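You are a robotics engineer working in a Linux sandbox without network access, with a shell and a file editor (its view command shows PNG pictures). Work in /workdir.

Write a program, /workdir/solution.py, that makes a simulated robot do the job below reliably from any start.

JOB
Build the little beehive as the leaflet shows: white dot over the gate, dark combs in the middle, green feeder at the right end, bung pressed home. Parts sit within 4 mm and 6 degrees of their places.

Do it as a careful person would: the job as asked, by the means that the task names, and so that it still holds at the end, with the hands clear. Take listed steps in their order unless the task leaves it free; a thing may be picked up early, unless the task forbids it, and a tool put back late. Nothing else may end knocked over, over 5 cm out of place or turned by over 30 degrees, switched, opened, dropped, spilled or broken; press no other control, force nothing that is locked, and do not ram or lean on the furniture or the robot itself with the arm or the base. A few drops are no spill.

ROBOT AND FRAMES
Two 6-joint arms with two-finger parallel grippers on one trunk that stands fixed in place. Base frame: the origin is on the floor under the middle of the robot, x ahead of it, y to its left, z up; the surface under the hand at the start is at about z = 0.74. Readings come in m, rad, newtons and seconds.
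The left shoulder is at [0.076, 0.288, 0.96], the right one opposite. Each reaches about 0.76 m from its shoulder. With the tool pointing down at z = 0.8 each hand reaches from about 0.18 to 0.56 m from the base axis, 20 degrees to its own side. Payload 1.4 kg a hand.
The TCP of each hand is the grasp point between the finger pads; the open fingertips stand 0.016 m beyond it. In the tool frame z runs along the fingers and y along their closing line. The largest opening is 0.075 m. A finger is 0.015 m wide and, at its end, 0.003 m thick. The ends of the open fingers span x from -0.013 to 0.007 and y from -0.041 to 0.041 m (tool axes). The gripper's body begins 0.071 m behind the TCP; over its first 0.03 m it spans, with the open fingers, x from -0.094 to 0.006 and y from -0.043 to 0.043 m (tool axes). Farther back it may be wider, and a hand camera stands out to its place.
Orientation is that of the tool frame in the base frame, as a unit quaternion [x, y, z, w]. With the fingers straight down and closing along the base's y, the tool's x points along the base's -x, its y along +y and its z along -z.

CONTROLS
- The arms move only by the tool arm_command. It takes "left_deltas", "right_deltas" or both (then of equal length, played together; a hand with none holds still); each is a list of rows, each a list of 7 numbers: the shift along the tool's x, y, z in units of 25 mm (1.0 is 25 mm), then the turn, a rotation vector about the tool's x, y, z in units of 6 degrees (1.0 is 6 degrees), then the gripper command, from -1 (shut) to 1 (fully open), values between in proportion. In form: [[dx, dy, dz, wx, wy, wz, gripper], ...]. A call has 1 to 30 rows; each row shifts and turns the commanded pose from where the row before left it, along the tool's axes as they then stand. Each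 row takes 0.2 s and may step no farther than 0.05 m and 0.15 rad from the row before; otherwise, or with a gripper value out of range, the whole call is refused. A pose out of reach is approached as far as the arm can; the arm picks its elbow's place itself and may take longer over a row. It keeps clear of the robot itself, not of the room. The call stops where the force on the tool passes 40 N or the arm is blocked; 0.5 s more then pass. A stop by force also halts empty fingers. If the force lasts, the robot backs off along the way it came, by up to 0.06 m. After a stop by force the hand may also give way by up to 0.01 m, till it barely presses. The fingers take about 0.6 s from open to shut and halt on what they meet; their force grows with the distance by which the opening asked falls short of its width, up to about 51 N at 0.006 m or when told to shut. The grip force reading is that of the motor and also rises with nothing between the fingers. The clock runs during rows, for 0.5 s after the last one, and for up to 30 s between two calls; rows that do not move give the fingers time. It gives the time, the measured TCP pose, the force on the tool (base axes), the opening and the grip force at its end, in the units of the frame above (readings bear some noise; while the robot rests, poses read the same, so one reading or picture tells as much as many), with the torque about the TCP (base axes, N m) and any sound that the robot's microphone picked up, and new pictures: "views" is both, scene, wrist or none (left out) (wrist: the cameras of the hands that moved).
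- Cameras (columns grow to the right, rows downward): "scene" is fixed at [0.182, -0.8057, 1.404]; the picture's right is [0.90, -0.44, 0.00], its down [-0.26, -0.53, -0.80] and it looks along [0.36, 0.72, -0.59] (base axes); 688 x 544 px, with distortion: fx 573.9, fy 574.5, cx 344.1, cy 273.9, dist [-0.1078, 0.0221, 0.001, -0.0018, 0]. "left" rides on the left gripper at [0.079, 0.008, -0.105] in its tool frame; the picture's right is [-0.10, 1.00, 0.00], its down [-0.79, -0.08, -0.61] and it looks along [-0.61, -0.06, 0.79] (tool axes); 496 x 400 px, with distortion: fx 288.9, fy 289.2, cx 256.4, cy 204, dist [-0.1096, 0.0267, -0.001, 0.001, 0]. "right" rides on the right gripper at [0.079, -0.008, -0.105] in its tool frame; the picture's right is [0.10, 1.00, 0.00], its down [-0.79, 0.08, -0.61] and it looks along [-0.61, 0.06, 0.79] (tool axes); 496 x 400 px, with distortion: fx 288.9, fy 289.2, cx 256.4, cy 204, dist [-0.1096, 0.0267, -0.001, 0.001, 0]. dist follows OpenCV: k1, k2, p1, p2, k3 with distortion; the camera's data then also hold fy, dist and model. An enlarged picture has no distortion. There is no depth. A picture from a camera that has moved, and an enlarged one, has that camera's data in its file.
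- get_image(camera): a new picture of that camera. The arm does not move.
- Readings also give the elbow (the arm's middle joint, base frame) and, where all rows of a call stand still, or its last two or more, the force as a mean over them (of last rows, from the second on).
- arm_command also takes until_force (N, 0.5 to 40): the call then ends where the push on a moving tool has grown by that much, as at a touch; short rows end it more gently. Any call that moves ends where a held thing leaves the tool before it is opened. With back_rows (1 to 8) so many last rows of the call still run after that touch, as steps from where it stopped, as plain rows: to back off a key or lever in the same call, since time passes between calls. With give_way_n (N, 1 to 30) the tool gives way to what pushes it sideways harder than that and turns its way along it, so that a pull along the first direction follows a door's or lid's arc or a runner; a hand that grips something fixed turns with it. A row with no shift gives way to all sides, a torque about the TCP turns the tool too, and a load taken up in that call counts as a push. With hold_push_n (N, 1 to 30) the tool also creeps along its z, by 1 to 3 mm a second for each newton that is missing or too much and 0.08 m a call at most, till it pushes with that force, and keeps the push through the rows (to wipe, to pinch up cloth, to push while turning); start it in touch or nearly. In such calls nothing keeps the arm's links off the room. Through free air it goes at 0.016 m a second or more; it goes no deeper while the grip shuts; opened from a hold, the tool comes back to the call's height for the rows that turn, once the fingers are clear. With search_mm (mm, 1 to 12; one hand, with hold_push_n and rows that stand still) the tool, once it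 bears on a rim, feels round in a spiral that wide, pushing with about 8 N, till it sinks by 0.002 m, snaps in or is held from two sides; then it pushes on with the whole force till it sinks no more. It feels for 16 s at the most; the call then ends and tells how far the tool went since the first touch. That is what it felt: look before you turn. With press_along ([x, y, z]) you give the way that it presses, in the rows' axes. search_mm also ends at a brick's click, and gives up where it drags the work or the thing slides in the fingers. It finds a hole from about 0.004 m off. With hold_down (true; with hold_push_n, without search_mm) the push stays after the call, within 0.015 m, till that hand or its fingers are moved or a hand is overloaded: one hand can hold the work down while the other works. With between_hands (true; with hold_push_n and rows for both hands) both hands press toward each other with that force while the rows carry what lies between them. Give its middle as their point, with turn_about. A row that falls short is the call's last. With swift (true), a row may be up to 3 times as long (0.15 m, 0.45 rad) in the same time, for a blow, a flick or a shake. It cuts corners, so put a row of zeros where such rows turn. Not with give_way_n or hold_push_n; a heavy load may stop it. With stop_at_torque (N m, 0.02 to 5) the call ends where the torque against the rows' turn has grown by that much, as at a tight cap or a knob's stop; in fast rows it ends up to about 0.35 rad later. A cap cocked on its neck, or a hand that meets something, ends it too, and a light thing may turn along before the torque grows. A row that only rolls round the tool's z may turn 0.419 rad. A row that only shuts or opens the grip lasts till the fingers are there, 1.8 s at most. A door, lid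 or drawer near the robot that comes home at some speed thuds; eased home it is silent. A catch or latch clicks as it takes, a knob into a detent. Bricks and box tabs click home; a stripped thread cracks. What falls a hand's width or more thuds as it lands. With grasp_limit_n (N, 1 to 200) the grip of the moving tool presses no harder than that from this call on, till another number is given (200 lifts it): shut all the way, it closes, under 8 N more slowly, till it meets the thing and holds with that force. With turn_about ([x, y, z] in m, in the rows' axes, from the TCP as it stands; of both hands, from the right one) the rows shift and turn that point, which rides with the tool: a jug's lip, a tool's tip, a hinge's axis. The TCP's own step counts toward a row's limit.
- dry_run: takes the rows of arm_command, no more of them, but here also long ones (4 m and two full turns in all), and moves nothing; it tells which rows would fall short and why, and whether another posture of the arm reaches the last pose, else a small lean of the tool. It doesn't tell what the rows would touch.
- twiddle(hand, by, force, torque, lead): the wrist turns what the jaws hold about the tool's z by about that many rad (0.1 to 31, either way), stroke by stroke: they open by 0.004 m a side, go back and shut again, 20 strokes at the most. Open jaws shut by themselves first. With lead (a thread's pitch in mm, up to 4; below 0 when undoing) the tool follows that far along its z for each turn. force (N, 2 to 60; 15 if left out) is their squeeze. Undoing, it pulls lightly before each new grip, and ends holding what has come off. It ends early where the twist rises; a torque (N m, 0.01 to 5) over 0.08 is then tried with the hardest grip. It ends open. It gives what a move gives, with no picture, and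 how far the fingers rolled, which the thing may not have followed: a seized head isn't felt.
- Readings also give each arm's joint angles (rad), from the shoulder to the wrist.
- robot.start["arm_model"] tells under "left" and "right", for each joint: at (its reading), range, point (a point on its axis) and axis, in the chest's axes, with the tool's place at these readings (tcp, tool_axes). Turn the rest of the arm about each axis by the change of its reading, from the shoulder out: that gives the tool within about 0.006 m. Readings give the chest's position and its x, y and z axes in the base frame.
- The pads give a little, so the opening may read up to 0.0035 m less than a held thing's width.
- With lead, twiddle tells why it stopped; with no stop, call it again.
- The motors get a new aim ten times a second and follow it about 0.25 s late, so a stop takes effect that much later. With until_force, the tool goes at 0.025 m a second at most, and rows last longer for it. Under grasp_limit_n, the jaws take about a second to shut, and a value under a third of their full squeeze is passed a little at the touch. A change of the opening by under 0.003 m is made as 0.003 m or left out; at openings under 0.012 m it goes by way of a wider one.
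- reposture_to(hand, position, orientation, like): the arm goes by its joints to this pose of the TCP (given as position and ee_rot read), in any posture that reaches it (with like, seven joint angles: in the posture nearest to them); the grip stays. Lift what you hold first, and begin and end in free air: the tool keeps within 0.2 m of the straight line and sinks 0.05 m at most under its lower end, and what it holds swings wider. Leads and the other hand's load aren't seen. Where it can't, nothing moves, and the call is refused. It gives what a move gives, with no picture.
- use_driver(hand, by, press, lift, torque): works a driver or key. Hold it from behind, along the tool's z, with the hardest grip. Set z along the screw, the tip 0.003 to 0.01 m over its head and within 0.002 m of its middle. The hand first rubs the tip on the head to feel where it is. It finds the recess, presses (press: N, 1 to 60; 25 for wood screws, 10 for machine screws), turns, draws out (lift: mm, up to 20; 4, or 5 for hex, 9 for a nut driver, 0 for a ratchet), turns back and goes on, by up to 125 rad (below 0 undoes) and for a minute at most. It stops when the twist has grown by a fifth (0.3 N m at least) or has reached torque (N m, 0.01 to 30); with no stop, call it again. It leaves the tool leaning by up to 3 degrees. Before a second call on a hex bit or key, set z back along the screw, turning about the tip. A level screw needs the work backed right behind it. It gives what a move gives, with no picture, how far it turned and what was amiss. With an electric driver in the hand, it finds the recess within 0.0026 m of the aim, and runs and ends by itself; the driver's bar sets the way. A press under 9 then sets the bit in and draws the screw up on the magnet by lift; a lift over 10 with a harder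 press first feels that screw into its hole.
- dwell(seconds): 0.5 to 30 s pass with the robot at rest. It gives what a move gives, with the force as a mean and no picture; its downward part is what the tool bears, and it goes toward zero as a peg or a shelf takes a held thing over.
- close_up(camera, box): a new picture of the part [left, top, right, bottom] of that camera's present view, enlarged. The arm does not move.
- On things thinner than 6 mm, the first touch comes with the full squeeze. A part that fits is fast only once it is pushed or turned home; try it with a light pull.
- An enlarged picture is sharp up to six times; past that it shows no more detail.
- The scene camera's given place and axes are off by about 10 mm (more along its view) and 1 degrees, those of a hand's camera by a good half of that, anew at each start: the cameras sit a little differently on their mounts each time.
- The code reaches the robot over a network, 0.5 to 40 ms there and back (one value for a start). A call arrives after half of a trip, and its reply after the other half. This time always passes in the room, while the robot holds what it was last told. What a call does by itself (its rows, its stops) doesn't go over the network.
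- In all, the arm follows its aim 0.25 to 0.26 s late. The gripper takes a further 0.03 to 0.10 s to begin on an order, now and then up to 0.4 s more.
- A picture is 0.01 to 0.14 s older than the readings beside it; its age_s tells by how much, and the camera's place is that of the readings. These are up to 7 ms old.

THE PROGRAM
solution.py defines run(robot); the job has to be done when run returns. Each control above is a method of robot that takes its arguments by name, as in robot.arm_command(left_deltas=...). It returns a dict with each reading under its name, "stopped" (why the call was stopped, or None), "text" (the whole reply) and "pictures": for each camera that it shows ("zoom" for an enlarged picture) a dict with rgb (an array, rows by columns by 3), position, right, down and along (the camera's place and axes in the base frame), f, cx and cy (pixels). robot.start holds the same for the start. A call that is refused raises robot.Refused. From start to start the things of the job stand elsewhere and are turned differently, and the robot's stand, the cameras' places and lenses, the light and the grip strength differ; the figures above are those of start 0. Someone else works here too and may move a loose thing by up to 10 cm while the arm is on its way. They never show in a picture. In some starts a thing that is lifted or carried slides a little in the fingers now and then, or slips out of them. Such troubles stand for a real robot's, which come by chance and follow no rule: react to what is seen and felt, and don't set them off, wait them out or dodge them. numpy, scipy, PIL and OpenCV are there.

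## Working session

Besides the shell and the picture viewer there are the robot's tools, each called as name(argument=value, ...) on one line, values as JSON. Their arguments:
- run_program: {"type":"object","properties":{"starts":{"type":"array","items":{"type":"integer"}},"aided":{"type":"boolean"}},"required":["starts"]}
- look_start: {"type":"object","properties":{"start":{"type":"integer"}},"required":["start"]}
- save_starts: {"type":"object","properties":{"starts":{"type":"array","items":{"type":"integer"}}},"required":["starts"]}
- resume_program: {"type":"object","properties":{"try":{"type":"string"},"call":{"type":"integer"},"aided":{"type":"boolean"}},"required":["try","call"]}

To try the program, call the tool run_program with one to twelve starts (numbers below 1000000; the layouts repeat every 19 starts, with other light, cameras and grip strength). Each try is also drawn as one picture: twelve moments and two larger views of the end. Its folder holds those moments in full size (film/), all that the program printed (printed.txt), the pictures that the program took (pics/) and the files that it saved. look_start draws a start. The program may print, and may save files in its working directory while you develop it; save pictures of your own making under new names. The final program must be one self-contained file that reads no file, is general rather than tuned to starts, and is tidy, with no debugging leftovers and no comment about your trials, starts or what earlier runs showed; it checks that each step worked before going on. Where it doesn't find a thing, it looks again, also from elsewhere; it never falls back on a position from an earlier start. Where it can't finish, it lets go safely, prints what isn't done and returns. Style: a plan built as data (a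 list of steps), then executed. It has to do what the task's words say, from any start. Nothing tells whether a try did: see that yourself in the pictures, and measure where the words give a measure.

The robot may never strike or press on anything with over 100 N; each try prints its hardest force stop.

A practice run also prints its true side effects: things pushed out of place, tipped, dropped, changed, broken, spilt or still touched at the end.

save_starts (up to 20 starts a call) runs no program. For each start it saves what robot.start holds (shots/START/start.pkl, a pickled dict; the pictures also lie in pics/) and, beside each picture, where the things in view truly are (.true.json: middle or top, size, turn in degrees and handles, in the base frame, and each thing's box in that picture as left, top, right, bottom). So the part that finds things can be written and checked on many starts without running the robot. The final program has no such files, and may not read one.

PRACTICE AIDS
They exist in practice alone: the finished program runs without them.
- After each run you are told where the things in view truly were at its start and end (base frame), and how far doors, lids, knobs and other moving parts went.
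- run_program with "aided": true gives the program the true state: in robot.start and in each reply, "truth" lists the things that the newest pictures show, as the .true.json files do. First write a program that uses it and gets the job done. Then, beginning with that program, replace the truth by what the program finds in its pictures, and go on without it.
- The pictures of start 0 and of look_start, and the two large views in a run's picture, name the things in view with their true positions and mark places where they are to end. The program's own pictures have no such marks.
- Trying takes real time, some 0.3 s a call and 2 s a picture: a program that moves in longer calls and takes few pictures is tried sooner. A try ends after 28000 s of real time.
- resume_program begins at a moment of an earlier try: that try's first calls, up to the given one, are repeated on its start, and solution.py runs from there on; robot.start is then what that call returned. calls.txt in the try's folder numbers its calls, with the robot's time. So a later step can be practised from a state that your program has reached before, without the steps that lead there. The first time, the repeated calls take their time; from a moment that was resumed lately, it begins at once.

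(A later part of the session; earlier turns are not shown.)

```bash
cd /workdir/dev; cat s7_cell.py; cat lab.py
```

```text
from s6_plan import *  #dev
from scipy.optimize import linear_sum_assignment

# ---------------------------------------------------------------- knowing where things are

FLAT = spread((1, 1, 0.3), (0.05, 0.05, 1))
FRAMES = (("comb", DARK),) * 2 + (("foundation", PINE),) * 3 + (("feeder", GREEN),)
HALF_TURN = flat(0, 0, 0, math.pi)
SURE = 4.0


class Cell:
    """The robot with all that it knows of the table."""

    def __init__(self, robot):
        self.robot, self.belief, self.kinds = robot, Belief(), make_kinds()
        self.parts, self.lost, self.heard = [], [], ""
        self.arms = {hand: Arm(hand, robot, self.belief, self.on_reply) for hand in HANDS}
        self.scene = Body("scene", None, camera_pose(robot.start["pictures"]["scene"]))
        self.belief.reset(self.scene, spread((10, 10, 18), 1.2))
        self.overview = View(robot.start["pictures"]["scene"], self.scene)
        table = [block((250, 1150), (-650, 800), (600, 1000 * TABLE_Z), TABLE)]
        stand = [block((-100, 170), (-420, 420), (800, 925), BLACK), block((-90, 0), (-45, 45), (900, 1700), BLACK)]
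        wall = [block((-300, 1200), (-800, -635), (0, 1150), ANY)]
        self.room = [Body("room", Shape(solids, 0.5), np.eye(4)) for solids in (table, stand, wall)]
        self.planner = Planner(self.arms, self.room, self.parts)
        self.parks = {hand: self.planner.parking(arm, self.scene.T[:3, 3]) for hand, arm in self.arms.items()}

    def on_reply(self, reply):
        self.heard += str(reply.get("heard") or "")
        for arm in self.arms.values():
            arm.read(reply)

    def note(self, *words):  #dev
        pass  #dev

    def part(self, name):
        return next(part for part in self.parts + self.lost if part.name == name)

    def group(self, part):
        """A part and all that rides on it."""
        return [part] + [other for other in self.parts + self.lost if part in other.line()[1:]]

    def doubt(self, part, cov):
        self.belief.fade(part, np.ones(6), cov)

    def robot_bodies(self):
        return [body for arm in self.arms.values() for body in arm.bodies()]

    def bodies(self):
        return self.parts + self.room[:1] + self.robot_bodies()

    def travel(self, arm, T, slide=False):
        q, margin = arm.joints_for(T)
        if margin < -0.02:
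            raise Mishap("out of reach")
        arm.follow(self.planner.path(arm, np.clip(q, LOW + 0.02, HIGH - 0.02), slide), learn=not slide)

    def park(self, arm):
        if not arm.held and np.abs(arm.q - self.parks[arm.side]).max() > 0.15:
            arm.follow(self.planner.path(arm, self.parks[arm.side]))

    # ------------------------------------------------------------ looking

    def picture(self, camera, box=None):
        reply = self.robot.get_image(camera=camera) if box is None else self.robot.close_up(camera=camera, box=box)
        return next(iter(reply["pictures"].values()))

    def hand_view(self, arm):
        return View(self.picture(arm.side), arm.camera)

    def scene_view(self, parts, border=0.0):
        """The scene camera's picture, enlarged round these parts."""
        around = np.vstack([apply(part.T, part.shape.corners) for part in parts])
        uv, size = self.overview.project(np.r_[around - border, around + border])[0], self.overview.size
        half = size / 2 * np.clip(((np.ptp(uv, axis=0) + 16) / size).max(), 0.17, 1.0)
        middle = np.clip((uv.min(0) + uv.max(0)) / 2, half, size - half)
        return View(self.picture("scene", [int(k) for k in np.r_[middle - half, middle + half]]), self.scene)

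    def fit(self, views, shown=None, span=56):
        """Corrects what is known by these views; tells how well each part fits, leaving out those that do not."""
        shown = list(self.parts if shown is None else shown)
        while shown:
            fit = self.belief.fit(views, shown, self.bodies(), span)
            rated = {part: fit.quality(part) for part in shown}
            bad = [part for part, (share, count, _) in rated.items()
                   if count >= 14 and share < 0.36 and fit.quality(part, creases=True)[0] < 0.55]
            self.note("fit", fit, views, rated, bad)  #dev
            if not bad:
                self.belief.absorb(fit)
                break
            fit.undo()
            shown = [part for part in shown if part not in bad]
        for part in shown:
            if part.sureness < 3 * SURE:
                self.weigh_sides(part, views)
        return {part: rated[part][2] for part in shown}

    def weigh_sides(self, part, views):
        """Compares a part's edges with those that it would show half a turn round, and keeps the likelier way."""
        ways = [part.local, part.local @ HALF_TURN]
        support = np.zeros(2)
        for k, part.local in enumerate(ways):
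            for view in views:
                edges = Edges(view, part, self.bodies(), 4.0, 1500)
                if edges.count:
                    edges.match(4)
                    found = np.minimum(1.0, 2 * (edges.score * (np.abs(edges.place) < 1.8)).max(1))
                    support[k] += 0.25 * (found - 0.45)[edges.lit].sum()
        part.sureness += support[0] - support[1]
        self.note("sides", part.name, support, part.sureness)  #dev
        part.local = ways[int(part.sureness < 0)]
        if part.sureness < 0:
            self.belief.fade(part, np.array([-1, -1, 1, -1, -1, 1]), 0.0)
            part.sureness *= -1

    @staticmethod
    def in_hand(arm, mm, deg):
        """The doubt about a held part's pose that comes from its shifting and turning between the fingers."""
        A = adjoint(inv(arm.held.local))
        return A @ spread(mm, deg) @ A.T

    def best_of(self, part, starts, cov, views):
        """Fits a part on trial from each start and leaves it where it fits best; tells how well that is."""
        group, tried = self.group(part), []
        for part.local in starts:
            trial = Belief()
            trial.reset(part, cov)
            fit = trial.fit(views, group, group + [body for body in self.bodies() if body not in group])
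            share, count, _ = fit.quality(creases=True)
            tried.append(((share * count + 2) / (count + 6), part.local))
        self.note("best of", part.name, np.array([each[0] for each in tried]) * 10, twist(starts[0], part.local))  #dev
        share, part.local = max(tried, key=lambda each: each[0])
        return share

    def slack(self, part):
        """How far a part may have shifted unnoticed."""
        if isinstance(part.parent, Arm):
            return self.in_hand(part.parent, (10, 2, 10), (3, 7, 3))
        return spread((12, 12, 0.3), (0.05, 0.05, 6)) if part.parent is None else spread((9, 9, 6), (4, 4, 6))

    def has_shifted(self, part, views, swivels=(0,)):
        """Moves a part to where it fits clearly better, if there is such a place near by."""
        start = part.local
        before = self.best_of(part, [start], 1e-3 * self.slack(part), views)
        starts = [pose(R=ry(math.radians(angle))) @ start for angle in swivels]
        if self.best_of(part, starts, self.slack(part), views) > before + 0.08:
            return True
        part.local = start
        return False

    def look(self, arm, *focus):
        """Looks with a hand and, enlarged round the parts in focus, with the scene camera."""
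        views = [self.hand_view(arm)] + ([self.scene_view(focus)] if focus else [])
        if arm.held:
            self.doubt(arm.held, self.in_hand(arm, 0.7, 0.7))
        fitting, before = self.fit(views), {part: part.local for part in focus}
        astray = [part for part in focus if part not in fitting or fitting[part] < 0.45 and self.has_shifted(part, views)]
        if not astray:
            return
        for part in astray:
            if part is arm.held and part not in fitting:
                self.has_shifted(part, views, (0, -14, 14, -28, 28, -42, 42))
            self.doubt(part, self.slack(part) * (0.1 if part in fitting or part is arm.held else 1.0))
        fitting = self.fit(views, [part for part in self.parts if part in astray or part in fitting])
        for part in astray:
            if part not in fitting:
                part.local = before[part]
                raise Astray([each for each in part.line() if each in self.parts and each not in fitting][-1])

    # ------------------------------------------------------------ searching

    def expect(self, name, parent=None, place=(0, 0, 0)):
        """Adds a part that is still to be found."""
        part = Part(name, self.kinds[name], pose(place))
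        part.parent, part.near = parent, (MIDDLE, REACH)
        self.lost.append(part)
        self.belief.reset(part, spread((1.5, 1.5, 0.5), (0.5, 0.5, 1)))
        return part

    def lose(self, part):
        """Counts a part, with all that rides on it, as not where it was."""
        if part.parent not in self.arms.values():
            part.haunts.append((part.parent, part.local))
        part.attach(None)
        part.near, group = (part.T[:2, 3], np.full(2, 0.25)), self.group(part)
        self.lost += [each for each in group if each not in self.lost]
        self.parts[:] = [each for each in self.parts if each not in group]
        part.sureness = np.inf if np.isinf(part.sureness) else 0.0

    def spot(self, part, colours):
        """Seeks a lost part in one view, where it has been and where its colours are; its edges must fit too."""
        group, last = self.group(part), part.T
        colours.explain(self.parts)
        options = [(parent, local) for parent, local in part.haunts[:-3:-1] if parent not in self.lost]
        options += [(None, T) for _, T in colours.candidates(group, pose(TABLE_Z * UP), part.kind.turns, *part.near)]
        for part.parent, part.local in options:
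            score, seen = colours.score(group)
            self.note("candidate", part, score, seen)  #dev
            if part.parent is None and (score < 0.2 or seen < 0.45):
                continue
            view = self.scene_view(group, 0.012) if colours.view.camera is self.scene else colours.view
            ways = [part.local] + [part.local @ HALF_TURN] * (part.sureness < SURE)
            share = self.best_of(part, ways, spread((9, 9, 8), (1, 1, 5)) if part.parent is None else spread(7, 6), [view])
            self.note("tried", part, colours.score(group)[0], share)  #dev
            if share > 0.45 and colours.score(group)[0] + share > (0.8 if part.name == "leaflet" or part.parent else 1.1):
                if part.parent is None:
                    eye, middle = view.camera.T[:3, 3], apply(part.T, part.shape.centre)
                    middle += (eye - middle) * (TABLE_Z + part.shape.centre[2] - middle[2]) / (eye - middle)[2]
                    part.T = flat(*middle, yaw_of(part.T)) @ pose(-part.shape.centre)
                self.belief.reset(part, spread((30, 30, 0.3), (0.05, 0.05, 5)) if part.parent is None else spread(4, 3))
                self.lost[:] = [each for each in self.lost if each not in group]
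                self.parts += group
                self.name_frames([each for each in group if each.name == "frame"], colours)
                self.fit([view], group, 14)
                return
        part.parent, part.local = None, last

    def name_frames(self, frames, colours):
        """Tells the frames in the rack apart by the colours of their top bars."""
        bar = np.c_[np.zeros(21), np.linspace(-0.05, 0.05, 21), np.full(21, 0.097)]
        suit = [[colours.like[stuff, colours.lookup(apply(frame.T, bar))[0]].mean() for _, stuff in FRAMES] for frame in frames]
        for k, sort in zip(*linear_sum_assignment(np.reshape(suit, (-1, len(FRAMES))), maximize=True)):
            frames[k].name = FRAMES[sort][0]
            frames[k].kind = self.kinds[frames[k].name]
            frames[k].shape = frames[k].kind.shape
        self.note("frames", [frame.name for frame in frames], np.array(suit) * 10) if frames else 0  #dev

    def study(self, view):
        """Corrects what is known by a view, and seeks the lost parts in it."""
        self.fit([view])
        roots = [part for part in self.lost if part.parent is None]
        if roots:
            colours = Colours(view, self.robot_bodies() + self.room[1:2])
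            for part in roots:
                self.spot(part, colours)

    def look_out(self, hand, azimuth, reach, lean):
        """Takes a hand high over the table and studies what it sees from there."""
        arm, azimuth = self.arms[hand], SIDE[hand] * math.radians(azimuth)
        at = shoulder(hand) + [reach * math.cos(azimuth), reach * math.sin(azimuth), 0.03]
        self.park(self.arms[OTHER[hand]])
        self.travel(arm, pose(at, tool_axes(1.3 * azimuth, math.radians(lean))))
        self.study(self.hand_view(arm))

    def unknown(self):
        return self.lost + [part for part in self.parts if part.sureness < SURE]

    def search(self):
        """Looks from above and then from ever more places, till all parts are found and known the right way round."""
        if not self.unknown():
            return
        for arm in self.arms.values():
            self.park(arm)
        self.study(View(self.picture("scene"), self.scene))
        places = [(hand, azimuth, reach, lean) for hand in HANDS for azimuth in (35, 10, -20, -45)
                  for reach, lean in ((0.38, 20), (0.28, 0)) if not self.arms[hand].held]

        def aside(hand, azimuth, reach, lean):
            aim = shoulder(hand) + (reach + 0.03 + 0.007 * lean) * rz(SIDE[hand] * math.radians(azimuth))[:, 0]
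            return np.linalg.norm(aim[:2] - self.unknown()[0].line()[-1].T[:2, 3])

        while self.unknown() and places:
            places.sort(key=lambda place: aside(*place))
            with contextlib.suppress(Mishap):
                self.look_out(*places.pop(0))

    def survey(self):
        """Finds all the things, and learns how far off the readings of both arms are."""
        for name in ("leaflet", "box", "roof", "rack", "floor", "crown board", "gate block", "bung"):
            self.expect(name, place=(*MIDDLE, TABLE_Z))
        for x in RACK_SLOTS:
            self.expect("frame", self.part("rack"), (x / 1000, 0, 0.009))
        self.expect("gate", self.part("gate block"), (0, 0, 0.006))
        for arm in self.arms.values():
            self.park(arm)
        self.study(View(self.picture("scene"), self.scene))
        for hand in HANDS:
            for azimuth in (10, -20, -45):
                with contextlib.suppress(Mishap):
                    self.look_out(hand, azimuth, 0.38, 20)
# development harness
from s8_job import *
from dv import overlay, wire
import pickle, time, traceback
np.set_printoptions(precision=1,suppress=True,linewidth=200)
MM=np.array([1e3,1e3,1e3,57.3,57.3,57.3])
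NM={'hive floor':'floor','hive box':'box','crown board':'crown board','hive roof':'roof','cork bung':'bung','entrance gate':'gate','gate block':'gate block','frame rack':'rack','foundation frame':'foundation','comb frame':'comb','frame feeder':'feeder','leaflet':'leaflet'}
def fm(T): return f'({T[0,3]*1000:.0f},{T[1,3]*1000:.0f},{T[2,3]*1000:.0f},{math.degrees(yaw_of(T)):.0f})'
def show(part,r):
    if r is None: return 'NONE'
    k=part.kind; o=''
    def gr(h,g): return f"{h[0]}{math.degrees(math.acos(-k.G[g][2,2])):.0f}{'s' if k.slide[g] else ''}{np.round(k.G[g][:2,3]*1e3).astype(int)}"
    for m in r:
        if m[0]=='take': o+=gr(m[1],m[2])+(f'~{math.degrees(m[3]):.0f}' if m[3] else '')
        if m[0]=='put': o+='>'+fm(m[1])
        if m[0]=='pass': o+='='+fm(m[1])+gr(m[2],m[3])
    return o
class Tap:
    """records all calls"""
    def __init__(s,robot): s.r=robot; s.start=robot.start; s.Refused=robot.Refused; s.log=[]; s.n=0; s.truth={}; s.time=0; s.spent=0
    def __getattr__(s,name):
        def f(**k):
            t=time.time(); r=getattr(s.r,name)(**k); s.n+=1; s.time=r.get('time_s',s.time); s.spent+=time.time()-t
            s.log.append((name,k,{a:b for a,b in r.items() if a!='pictures'}))
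            odd={a:b for a,b in r.items() if not a.startswith(('left','right','chest','time','truth','text','pictures','taken')) and 'times;' not in a and not a.startswith('stop') and b}
            if odd: s.say('REPLY',odd)
            if r.get('truth'): s.truth=r['truth']
            return r
        return f
class Lab(Builder):
    def __init__(s,robot):
        s.f=open('log.txt','w'); s.n=0; s.t0=time.time(); s.tap=Tap(robot); s.tap.say=s.say; super().__init__(s.tap,leaflet_steps())
    def say(s,*a): print(f'[{s.tap.n} {s.tap.time:.0f}s {time.time()-s.t0:.0f}]',*a,file=s.f,flush=True)
    def note(s,tag,*w):
        if tag=='fit':
            F,views,rated,bad=w
            s.snaps=getattr(s,'snaps',[])+[(s.n+k,v.camera.T,v.camera.name,v.f,v.c,v.dist,[(p.name,p.T) for p in s.parts+s.robot_bodies()]) for k,v in enumerate(views)]
            for v in views: cv2.imwrite(f'r{s.n:03d}.jpg',v.rgb[...,::-1],[1,95]); cv2.imwrite(f'o{s.n:03d}.jpg',overlay(v,F.edges)[...,::-1]); s.n+=1
            moved=[f'{b.name[:4]}{twist(st,b.local)*MM}' for b,st in zip(F.free,F.start) if gap(st,b.local)[0]>.002 or gap(st,b.local)[1]>.025]
            s.say(f'  o{s.n-len(views)}',' '.join(f'{p.name[:3]}:{q:.1f}/{n}/{l:.1f}' for p,(q,n,l) in rated.items() if n>=10 and (l<.45 or isinstance(p.parent,Arm))),*moved,'BAD' if bad else '',*[p.name for p in bad])
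        elif tag in('candidate','tried'): s.say(tag,w[0].name,fm(w[0].T),*[f'{x:.2f}' for x in w[1:]])
        elif tag=='route': s.say('ROUTE',w[0].name,fm(w[0].T),show(*w),f'{s.planner.last:.1f}')
        elif len(w)>2 and isinstance(w[-1],Part):
            s.say(tag,*[x*MM if np.shape(x)==(6,) else x for x in w[:-2]],'| err',s.err(*w[-2:]))
        else: s.say(tag,*[x*MM if isinstance(x,np.ndarray) and x.shape==(6,) else x for x in w])
    def true(s,p):
        c=apply(p.T,p.shape.centre); T=[t for t in s.tap.truth if NM.get(t['name'])==p.name]
        return min(T,key=lambda t:np.linalg.norm(t['centre']-c)) if T else None
    def err(s,p,o):
        a,b=s.true(p),s.true(o)
        if not a or not b: return ''
        d=(apply(p.T,p.shape.centre)-apply(o.T,o.shape.centre))-(np.array(a['centre'])-b['centre'])
        return f"{d@o.T[:3,:3]*1e3} t{a['tilt']}"
    def keep(s):
        d={k:v for k,v in s.__dict__.items() if k not in('f','tap','robot','t0','last','n')}; d['snaps']=[]
        for a in s.arms.values(): a.robot=a.on_reply=None
        pickle.dump(d,open(f'state{s.tap.n}.pkl','wb'))
        for a in s.arms.values(): a.robot,a.on_reply=s.tap,s.on_reply
    @classmethod
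    def restore(cls,robot,path):
        s=cls.__new__(cls); s.__dict__.update(pickle.load(open(path,'rb'))); s.f=open('log.txt','w'); s.n=0; s.t0=time.time(); s.robot=s.tap=Tap(robot); s.tap.say=s.say; s.tap.n=int(path.split('state')[-1][:-4])
        for a in s.arms.values(): a.robot,a.on_reply=s.tap,s.on_reply
        for a in s.arms.values(): a.servo.restart(a.q)
        s.kinds=make_kinds(); s.planner.shunned={}
        for p in s.parts+s.lost:
            p.kind=s.kinds[p.name]; p.shape=p.kind.shape
            for k,v in Part(p.name,p.kind,p.T).__dict__.items(): p.__dict__.setdefault(k,v)
        for old,new in zip(s.steps[::-1],leaflet_steps()[::-1]):
            old.__dict__.update({k:v for k,v in new.__dict__.items() if k not in('part','rounds','failures','accepted') or k not in old.__dict__})
        return s
    def from_truth(s):
        for arm in s.arms.values(): s.park(arm)
        v=View(s.picture('scene'),s.scene); T=list(s.tap.truth); have={t['name'] for t in T}; T+=[t for t in s.tap.start['truth'] if t['name'] not in have]
        s.say([t['name'] for t in T])
        for t in sorted(T,key=lambda t:t['name'] not in('frame rack','gate block')):
            if t['name'] in NM:
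                n=NM[t['name']]; s.add(n,flat(*t['centre'][:2],t['foot_top_z'][0],math.radians(t['yaw'])),FLAT,s.part('rack') if n in('comb','foundation','feeder') else s.part('gate block') if n=='gate' else None)
        if not any(p.name=='leaflet' for p in s.parts):
            c=Colours(v,s.robot_bodies()).candidates(s.kinds['leaflet'].shape,pose((0,0,.74)),1,np.array([.85,.05]),(.25,.4)); s.add('leaflet',c[0][1],FLAT*400)
        s.say([p.name for p in s.parts]); s.fit([v]); s.planner.map_table()
    def report(s,truth):
        o=''
        for p in s.parts:
            T=[t for t in truth if NM.get(t['name'])==p.name]
            if T and p.name!='leaflet':
                c=apply(p.T,p.shape.centre); t=min(T,key=lambda t:np.linalg.norm(t['centre']-c))
                o+=f" {p.name[:3]} {np.linalg.norm(c-t['centre'])*1e3:.0f},{math.degrees(wrap(yaw_of(p.T)-math.radians(t['yaw']),2*math.pi/p.kind.turns)):.0f}"+(f'[{p.sureness:.0f}]' if p.sureness<1e9 else '')
        return o+' LOST '*bool(s.lost)+' '.join(p.name for p in s.lost)
    def save(s):
        s.say('robot calls took',round(s.tap.spent)); pickle.dump((s.tap.start,[(n,k,{a:b for a,b in r.items() if a!='pictures'}) for n,k,r in s.tap.log]),open('log.pkl','wb')); pickle.dump(s.snaps,open('snaps.pkl','wb'))
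def go(robot,state=None,cls=None):
    cls=cls or Lab
    c=cls.restore(robot,state) if state else cls(robot)
    try:
        if not state: c.survey(); c.say('FOUND',c.report(robot.start.get('truth',[])))
        c.build(); c.finish(); c.say('END',[s.name for s in c.steps if not c.done(s)])
    except Exception: c.say(traceback.format_exc())
    finally: c.save()
```

```bash
cd /workdir/dev; cat s4_arm.py; cat s1_kin.py
```

```text
from s3_see import *  #dev
import itertools

# ---------------------------------------------------------------- arms

OPEN = 0.075
CHOICES = np.array(list(itertools.product((0.0, 1.0), repeat=6)))
STIFFNESS = np.array([80.0, 80, 80, 10, 10, 10])
FLEX = 0.16  # how far the links give under a load, as a share of what the motors give
MASSES = ((1.4, 2), (1.2, 3), (0.4, 4), (0.9, 6))  # of each link, and how many joints bear it
LANDING = np.array([0.0010, 0.0025, 0.0025, 0.0022, 0.002, 0.002])


class Mishap(Exception):
    """Something did not go as expected; the step is looked at anew."""


class Astray(Mishap):
    def __init__(self, part):
        super().__init__(f"the {part.name} is not where it was")
        self.part = part


def read_pose(reading, side):
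    return pose(reading[side + "_position"], Rotation.from_quat(reading[side + "_ee_rot"]).as_matrix())


def camera_pose(picture):
    axes = np.c_[picture["right"], picture["down"], picture["along"]]
    return pose(picture["position"], Rotation.from_matrix(axes).as_matrix())


def miss_of(T, goal):
    """The shift and turn, in the room's axes, that would take a pose to the goal."""
    return np.r_[goal[:3, 3] - T[:3, 3], rotvec(goal[:3, :3] @ T[:3, :3].T)]


class Servo:
    """Learns by how much the aims of an arm's joints must lead them, and where the commanded pose really is.

    State: per joint a bias, a dry friction, a friction that grows with the torque and a passing error;
    then the shift and turn of the commanded pose, and the weight in the hand.
    """
    PASSING, OFFSET, LOAD = slice(18, 24), slice(24, 30), 30

    def __init__(self, side, q):
        self.side = side
        self.x = np.r_[0, 2, -3, 0, 0, 0, 5, 6, 12, 8, 10.5, 11, 0, 140, 40, 60, 80, 0, np.zeros(13)] / 1000
        self.P = np.diag(np.r_[1.5, [4] * 5, 1.5, 3, 3, 3, 2, 2, 0, [35] * 4, 0, np.zeros(13)] ** 2) / 1e6
        self.restart(q)

    def forget(self, where, sigma):
        self.x[where] = self.P[where] = self.P[:, where] = 0.0
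        self.P[where, where] = np.diag(np.square(sigma)) if np.ndim(sigma) else sigma ** 2

    def restart(self, q):
        """The commanded pose is the measured one."""
        self.forget(self.OFFSET, [0.0015] * 3 + [0.004] * 3)
        self.command, self.sense = fk(self.side, q), np.zeros(6)
        self.pivot = pose(self.command[:3, 3])

    def bear(self, weight):
        self.forget(self.LOAD, 0.25 * weight)
        self.x[self.LOAD] = weight

    def offset(self):
        return self.pivot @ nudge(self.x[self.OFFSET]) @ inv(self.pivot)

    def aim(self):
        return ik(self.side, self.offset() @ self.command)[0]

    def rows(self, aim):
        """The steps of the commanded pose that lead to this aim."""
        goal = inv(self.offset()) @ fk(self.side, aim)
        length, angle = gap(self.command, goal)
        parts = int(max(length / 0.048, angle / 0.145)) + 1
        stops, self.command = [blend(self.command, goal, k / parts) for k in range(parts + 1)], goal
        return [twist(a, b) for a, b in zip(stops, stops[1:])]

    def terms(self, q, lever):
        """The lead per unit of each state; `lever` is the lead per newton in the hand."""
        T, points, axes = chain(self.side, q)
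        middles = [*(points[1:4] + points[2:5]) / 2, apply(T, (-0.044, 0, -0.1))]
        torque = sum(9.81 * mass * np.cross(axes, middle - points)[:, 2] * (np.arange(6) < joints)
                     for middle, (mass, joints) in zip(middles, MASSES))
        strain = np.abs(torque / STIFFNESS + self.x[self.LOAD] * lever)
        return np.c_[np.eye(6), np.diag(self.sense), np.diag(self.sense * strain), np.eye(6), np.zeros((6, 6)), lever]

    def pass_by(self, change):
        keep = np.ones(len(self.x))
        keep[self.PASSING] = np.exp(-np.abs(change) / 0.15 - np.linalg.norm(change) / 1.0)
        self.x, self.P = self.x * keep, self.P * keep * keep[:, None] + np.diag((1 - keep ** 2) * 0.003 ** 2)

    def learn(self, aim, q, lever, moved):
        H = self.terms(q, lever)
        surprise, J = (aim - q - H @ self.x)[moved], jacobian(self.side, aim)
        back = np.linalg.solve(J.T @ J + 1e-5 * np.eye(6), J.T)
        H[:, self.OFFSET] = -back @ adjoint(inv(pose(fk(self.side, aim)[:3, 3])) @ self.pivot)
        H, loose = H[moved], 0.0007 * back[moved, :3]
        S = H @ self.P @ H.T + loose @ loose.T + 0.0022 ** 2 * np.eye(len(H))
        S += np.diag(np.maximum(surprise ** 2 / 4 - np.diag(S), 0))
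        K = np.linalg.solve(S, H @ self.P).T
        self.x, self.P = self.x + K @ surprise, self.P - K @ S @ K.T


class Arm(Body):
    """A hand at its true pose; it learns how far its readings are off."""

    def __init__(self, side, robot, belief, on_reply):
        mount = inv(read_pose(robot.start, side)) @ camera_pose(robot.start["pictures"][side])
        super().__init__(side)
        self.side, self.robot, self.belief, self.on_reply = side, robot, belief, on_reply
        self.error = np.zeros(18)  # joint offsets; shift and tilt of the shoulder; a passing error of the hand
        self.camera = Body(side + " camera", None, mount, self)
        self.fingers = [Body("finger", finger_shape(sign), None, self) for sign in (-1, 1)]
        self.limbs = [Body("limb", link_shape(*size)) for size in LIMBS]
        self.q, self.held = joints_of(side, robot.start[side + "_joint angles"]), None
        self.servo, self.flex = Servo(side, self.q), np.zeros(6)
        usual = ik(side, pose(shoulder(side) + [0.35, 0, -0.1], tool_axes(0)))[0]
        mix = np.eye(18)
        mix[6:9, :6] = -jacobian(side, usual)[:3]
        sigma = np.r_[0.008, 0.012, 0.012, 0.055, 0.035, 0.05, [0.004] * 3, [0.007] * 3, [0.001] * 3, [0.003] * 3]
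        belief.reset(self, mix @ np.diag(sigma ** 2) @ mix.T)
        self.read(robot.start)
        self.opening = self.gap
        self.calibrate(View(robot.start["pictures"][side], self.camera))

    def calibrate(self, view):
        """Finds how the camera really sits on the hand from where it shows the fingers."""
        given, cov, tried = self.camera.local, spread((5, 5, 9), 0.45), []
        for shift in itertools.product((-0.006, 0, 0.006), (-0.007, 0, 0.007), (-0.012, 0, 0.012)):
            self.camera.local = given @ pose(shift)
            share, count, _ = Fit([view], self.fingers, self.fingers, [self.camera], cov).run(56).quality()
            tried.append((share * count / (count + 20), self.camera.local[:3, 3]))
        self.camera.local = pose(max(tried, key=lambda each: each[0])[1], given[:3, :3])
        self.belief.reset(self.camera, cov)
        self.belief.absorb(self.belief.fit([view], self.fingers, self.fingers, 12))
        self.belief.fade(self.camera, np.ones(6), spread(0.4, 0.05))
        self.shape = palm_shape(self.camera.local)

    def base(self):
        at = pose(shoulder(self.side))
        return at @ nudge(self.error[6:12]) @ inv(at)

    def pose_at(self, q):
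        return self.base() @ fk(self.side, q + self.error[:6] + self.flex) @ nudge(self.error[12:])

    def joints_for(self, T):
        return ik(self.side, inv(self.base()) @ T @ inv(nudge(self.error[12:])), self.error[:6] + self.flex)

    def joints_at(self, q):
        """Points on the joints from the shoulder to the wrist."""
        return apply(self.base(), chain(self.side, q + self.error[:6])[1][..., 1:5, :])

    def link(self):
        turn = np.kron(np.eye(2), self.local[:3, :3].T)
        return np.hstack([turn @ jacobian(self.side, self.q + self.error[:6]),
                          adjoint(inv(self.local) @ pose(shoulder(self.side))), np.eye(6)])

    def correct(self, change, found):
        self.error = self.error + change
        if found is not None:
            self.error[12:] = 0
            self.error[12:] = twist(self.pose_at(self.q), found)
        self.local = self.pose_at(self.q)

    def read(self, reading):
        side, before = self.side, self.q
        q = joints_of(side, reading[side + "_joint angles"])
        weight = np.array([7.0, 7, 7, 1, 1, 1])
        J, miss = jacobian(side, q) * weight[:, None], miss_of(fk(side, q), read_pose(reading, side)) * weight
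        self.q = q + np.linalg.solve(J.T @ J + np.eye(6), J.T @ miss)
        self.gap = reading[side + "_finger_gap"]
        moved = np.linalg.norm(self.q - before)
        if moved > 0.002:
            self.servo.pass_by(self.q - before)
            keep = math.exp(-moved / 0.6)
            self.error[12:] *= keep
            self.unsettle((1 - keep ** 2) * spread(1.0, 0.2) + spread(0.2, 0.04), keep)
        self.flex = -FLEX * self.effort(self.q, self.servo.x[Servo.LOAD] * UP)
        self.local = self.pose_at(self.q)
        for finger, sign in zip(self.fingers, (-1, 1)):
            finger.local = pose((0, sign * self.gap / 2, 0))
        points, across = self.joints_at(self.q), rz(self.q[0])[:, 1]
        for limb, a, b in zip(self.limbs, points, points[1:]):
            limb.local = pose(a, np.c_[np.cross(across, unit(b - a)), across, unit(b - a)])

    def effort(self, q, force):
        """How far the aim must lead each joint to put a force on what the hand holds."""
        T, points, axes = chain(self.side, q + self.error[:6])
        middle = T[:3, 3] if self.held is None else apply(T @ self.held.local, self.held.shape.centre)
        return np.cross(axes, middle - points) @ force / STIFFNESS

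    def bodies(self):
        return [self] + self.fingers + self.limbs

    def unsettle(self, cov, keep=1.0):
        """Adds to the doubt about where the hand is just now."""
        full = np.zeros((18, 18))
        full[12:, 12:] = cov
        self.belief.fade(self, np.r_[np.ones(12), np.full(6, keep)], full)

    def send(self, aims):
        """Plays joint aims as rows."""
        fingers = np.clip(2 * self.opening / OPEN - 1, -1, 1)
        rows = [[*(d[:3] / 0.025), *(d[3:] / math.radians(6)), fingers] for aim in aims for d in self.servo.rows(aim)]
        for first in range(0, len(rows), 30):
            reply = self.reply = self.robot.arm_command(**{self.side + "_deltas": np.array(rows[first:first + 30]).tolist()})
            self.on_reply(reply)
            if reply["stopped"]:
                self.servo.restart(self.q)
                raise Mishap(reply["stopped"])

    def led(self, q, push=0.0):
        """The aim that brings the joints to these readings, and then presses down with so many newtons."""
        lever = self.effort(q, UP)
        return np.clip(q + self.servo.terms(q, lever) @ self.servo.x - push * lever, LOW + 0.012, HIGH - 0.012)

    def learn(self, aim, moved):
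        if min(aim[2], self.q[2]) > BEND + 0.2:
            self.servo.learn(aim, self.q, self.effort(self.q, UP), moved)

    def follow(self, path, learn=True):
        """Goes through joint readings, one a row, aiming ahead of each joint by its friction."""
        start, last, aims = self.q, self.q, []
        for q in path:
            self.servo.sense = np.clip(self.servo.sense + (q - last) / 0.002, -1, 1)
            aims.append(self.led(q))
            last = q
        self.send(aims + aims[-1:])
        if learn:
            self.learn(aims[-1], (np.abs(self.servo.sense) > 0.9) & (np.abs(path - start).max(0) > 0.004))

    def glide(self, goal, step=0.012, learn=True):
        """Goes straight to a pose."""
        length, angle = gap(self.T, goal)
        n = int(max(length, angle / 3) / step) + 2
        q, margin = self.joints_for(np.array([blend(self.T, goal, (k + 1) / n) for k in range(n)]))
        if margin.min() < -0.06:
            raise Mishap("out of reach")
        self.follow(q, learn)

    def motions(self, offset):
        """How each joint moves a pose that rides on the hand."""
        J = jacobian(self.side, self.q + self.error[:6])
        J[:3] += np.cross(J[3:].T, self.T[:3, :3] @ offset[:3, 3]).T
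        return J

    def settle(self, goal, within, offset=np.eye(4), tries=8, hover=0.0):
        """Brings a pose that rides on the hand to the goal, moving no more joints than is worth it.

        With `hover` it stays that far above, on the arc along which the shoulder alone will dip it to the goal.
        """
        within = np.r_[np.array(within[:3]) / 1000, np.radians(within[3:])]
        axes = np.kron(np.eye(2), rz(-yaw_of(goal)) if goal[2, 2] > 0.9 else rz(-self.q[0] + self.q[5])) / within[:, None]
        stuck, extra = np.zeros(6), np.zeros(6)
        if self.joints_for(shifted(goal, hover * UP) @ inv(offset))[1] < -0.03:
            raise Mishap("out of reach")
        for left in range(tries, -1, -1):
            J, before, shear = self.motions(offset), self.q, np.eye(6)
            if hover:
                shear[:, 2] = np.where(np.arange(6) == 2, 1.0, -J[:, 1] / J[2, 1])
            miss = axes @ (shear @ miss_of(self.T @ offset, goal) + np.r_[hover * UP, 0, 0, 0])
            if np.abs(miss).max() < 1 or not left:
                return np.abs(miss).max()
            A = (axes @ shear @ J) * CHOICES[:, None]
            steps = np.linalg.solve(A.transpose(0, 2, 1) @ A + 400 * np.eye(6), (miss @ A)[..., None])
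            cost = ((miss - (A @ steps)[..., 0]) ** 2).sum(1) + ((A * LANDING) ** 2).sum((1, 2)) + 0.02 * CHOICES.sum(1)
            step = np.clip(steps[1 + cost[1:].argmin(), :, 0], -0.1, 0.1)
            sense = np.sign(np.round(step, 6))
            extra = np.where(stuck * sense > 0, 1.5 * extra + 1.3 * LANDING, 0.0)
            self.servo.sense = np.zeros(6)
            rest = self.led(before + step)
            self.servo.sense = sense
            aim = self.led(before + step) + extra * sense
            self.send([(aim + self.servo.aim()) / 2, aim, aim, aim, rest])
            stuck = sense * ((self.q - before) * sense < 0.3 * np.abs(step))
            self.learn(aim, (sense != 0) & (stuck == 0))
            self.servo.sense = np.zeros(6)

    def ease_to(self, aim, step=0.025, back=False):
        last = self.servo.aim()
        way = list(np.linspace(last, aim, int(np.abs(aim - last).max() / step) + 3)[1:]) + [aim]
        self.send(way + (way[::-1] + [last] if back else []))

    def dip(self, q, offset, depth):
        """Lowers a pose that rides on the hand by the shoulder alone; friction holds the other joints."""
        self.servo.sense = np.eye(6)[1]
        self.ease_to(self.led(q - depth / self.motions(offset)[2, 1] * self.servo.sense), 0.015)

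    def press(self, force, q):
        """Presses down on what the hand bears on at these joint readings."""
        self.servo.sense = np.clip(-force * self.effort(q, UP) / 0.004, -1, 1)
        self.ease_to(self.led(q, force * (1 + FLEX)))

    def push(self, force, q):
        """Presses like that for a moment only."""
        self.servo.sense = np.clip(-force * self.effort(q, UP) / 0.004, -1, 1)
        aim = self.led(q, force * (1 + FLEX))
        self.ease_to(aim, max(0.04, np.abs(aim - self.servo.aim()).max() / 9), back=True)

    def relax(self, q, weight=0.0):
        """Rests at these joint readings."""
        self.servo.sense = np.zeros(6)
        self.servo.bear(weight)
        self.ease_to(self.led(q), 0.04)

    def grip(self, opening):
        self.opening = opening
        self.send([self.servo.aim()] * 3)
import contextlib
import math

import cv2
import numpy as np
from scipy.spatial.transform import Rotation

# ---------------------------------------------------------------- geometry

UP = np.array([0.0, 0.0, 1.0])


def rot(v):
    return cv2.Rodrigues(np.asarray(v, float).reshape(3, 1))[0]


def rotvec(R):
    return Rotation.from_matrix(R).as_rotvec()


def rx(a):
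    return rot([a, 0, 0])


def ry(a):
    return rot([0, a, 0])


def rz(a):
    return rot([0, 0, a])


def pose(p=(0, 0, 0), R=None):
    T = np.eye(4)
    T[:3, 3] = p
    if R is not None:
        T[:3, :3] = R
    return T


def flat(x, y, z, yaw):
    return pose((x, y, z), rz(yaw))


def inv(T):
    R = T[:3, :3].T
    return pose(-R @ T[:3, 3], R)


def apply(T, P):
    return np.asarray(P, float) @ T[:3, :3].T + T[:3, 3]


def shifted(T, d):
    return pose(T[:3, 3] + np.asarray(d, float), T[:3, :3])


def yaw_of(T):
    return math.atan2(T[1, 0] - T[0, 1], T[0, 0] + T[1, 1])


def tilt_of(T):
    return math.acos(min(1.0, max(-1.0, T[2, 2])))


def wrap(a, period=2 * math.pi):
    return (a + period / 2) % period - period / 2


def unit(v):
    v = np.asarray(v, float)
    return v / (np.linalg.norm(v, axis=-1, keepdims=True) + 1e-12)


def gap(A, B):
    """Distance and angle between two poses."""
    return np.linalg.norm(A[:3, 3] - B[:3, 3]), np.linalg.norm(rotvec(A[:3, :3].T @ B[:3, :3]))


def nudge(d):
    return pose(d[:3], rot(d[3:]))


def twist(A, B):
    """The shift and turn, in the axes of one pose, that lead to another."""
    D = inv(A) @ B
    return np.r_[D[:3, 3], rotvec(D[:3, :3])]


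def adjoint(T):
    R = T[:3, :3]
    return np.block([[R, np.cross(T[:3, 3], R.T).T], [0 * R, R]])


def blend(A, B, t):
    R = A[:3, :3] @ rot(t * rotvec(A[:3, :3].T @ B[:3, :3]))
    return pose(A[:3, 3] + t * (B[:3, 3] - A[:3, 3]), R)


# ---------------------------------------------------------------- arm kinematics

SIDE = {"left": 1.0, "right": -1.0}
OTHER = {"left": "right", "right": "left"}
UPPER, FORE, BEND, WRIST, HIP = 0.264, 0.2523, 0.24, 0.0744, 0.02
LIMBS = ((UPPER, 42, 0), (FORE, 38, 25), (WRIST, 35, 45))
TCP = np.array([0.044, 0.0, 0.1658])
LOW = np.array([-2.5, -1.53, 0.24, -1.535, -1.535, -2.059])
HIGH = np.array([2.5, 2.05, 3.05, 1.535, 1.535, 2.059])


def shoulder(hand):
    return np.array([0.06, 0.3 * SIDE[hand], 0.96])


def joints_of(hand, angles):
    """The six moving joints, with the same signs for both arms."""
    s, q = -SIDE[hand], angles
    return np.array([s * q[0], q[1], q[3], q[4], s * (q[5] - math.pi / 2), s * q[6]])


def chain(hand, q):
    """For joint angles (..., 6): the tool pose, and a point on each joint's axis with the axis itself."""
    q = np.asarray(q, float)
    c, s = np.cos(q)[..., None], np.sin(q)[..., None]
    out = c[..., 0, :] * [1, 0, 0] + s[..., 0, :] * [0, 1, 0]
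    across = np.cross(UP, out)
    points = [shoulder(hand) + 0 * out, shoulder(hand) + HIP * out]
    for length, a in ((UPPER, q[..., 1:2]), (FORE, q[..., 1:2] + q[..., 2:3] - BEND), (WRIST, q[..., 1:4].sum(-1)[..., None])):
        along = np.sin(a) * out + np.cos(a) * UP
        points.append(points[-1] + length * along)
    hinge = np.cross(across, along)
    y, z = c[..., 4, :] * across + s[..., 4, :] * along, c[..., 4, :] * along - s[..., 4, :] * across
    T = np.zeros(q.shape[:-1] + (4, 4))
    T[..., :3, :3] = np.stack([c[..., 5, :] * hinge + s[..., 5, :] * y, c[..., 5, :] * y - s[..., 5, :] * hinge, z], -1)
    T[..., :3, 3], T[..., 3, 3] = points[-1] + T[..., :3, :3] @ TCP, 1.0
    return T, np.stack(points + points[-1:], -2), np.stack([UP + 0 * out, across, across, across, hinge, z], -2)


def fk(hand, q):
    return chain(hand, q)[0]


def jacobian(hand, q):
    T, points, axes = chain(hand, q)
    return np.vstack([np.cross(axes, T[:3, 3] - points).T, axes.T])


def ik(hand, T, offset=0.0):
    """Joint readings for tool poses (..., 4, 4), and their least margin to a limit in rad."""
    R = T[..., :3, :3]
    w = T[..., :3, 3] - R @ TCP - shoulder(hand)
    q0 = np.arctan2(w[..., 1], w[..., 0])
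    c, s = np.cos(q0)[..., None], np.sin(q0)[..., None]
    out, across, up = c * R[..., 0, :] + s * R[..., 1, :], c * R[..., 1, :] - s * R[..., 0, :], R[..., 2, :]
    pitch = np.arctan2(out[..., 2], up[..., 2]) % (2 * math.pi)
    q4 = -np.arcsin(np.clip(across[..., 2], -1, 1))
    q5 = np.arctan2(across[..., 0], across[..., 1])
    r = np.hypot(w[..., 0], w[..., 1]) - HIP - WRIST * np.sin(pitch)
    z = w[..., 2] - WRIST * np.cos(pitch)
    cosine = (r * r + z * z - UPPER ** 2 - FORE ** 2) / (2 * UPPER * FORE)
    bend = np.arccos(np.clip(cosine, -1, 1))
    q1 = np.arctan2(r, z) - np.arctan2(FORE * np.sin(bend), UPPER + FORE * np.cos(bend))
    q = np.stack([q0, q1, bend + BEND, pitch - q1 - bend - BEND, q4, q5], -1) - offset
    margin = np.minimum(q - LOW, HIGH - q)
    reserve = UPPER + FORE - np.hypot(r, z) - 0.003  # an arm that is nearly straight cannot be steered
    margin[..., 2] = np.minimum(HIGH[2] - q[..., 2], np.minimum(8 * reserve, 30 * reserve))
    return q, margin.min(-1)


def tool_axes(heading, lean=0.0, side=0.0):
    """Fingers down and leaning towards the heading; the camera trails behind."""
    return rz(heading) @ ry(math.pi - lean) @ rx(side)
```

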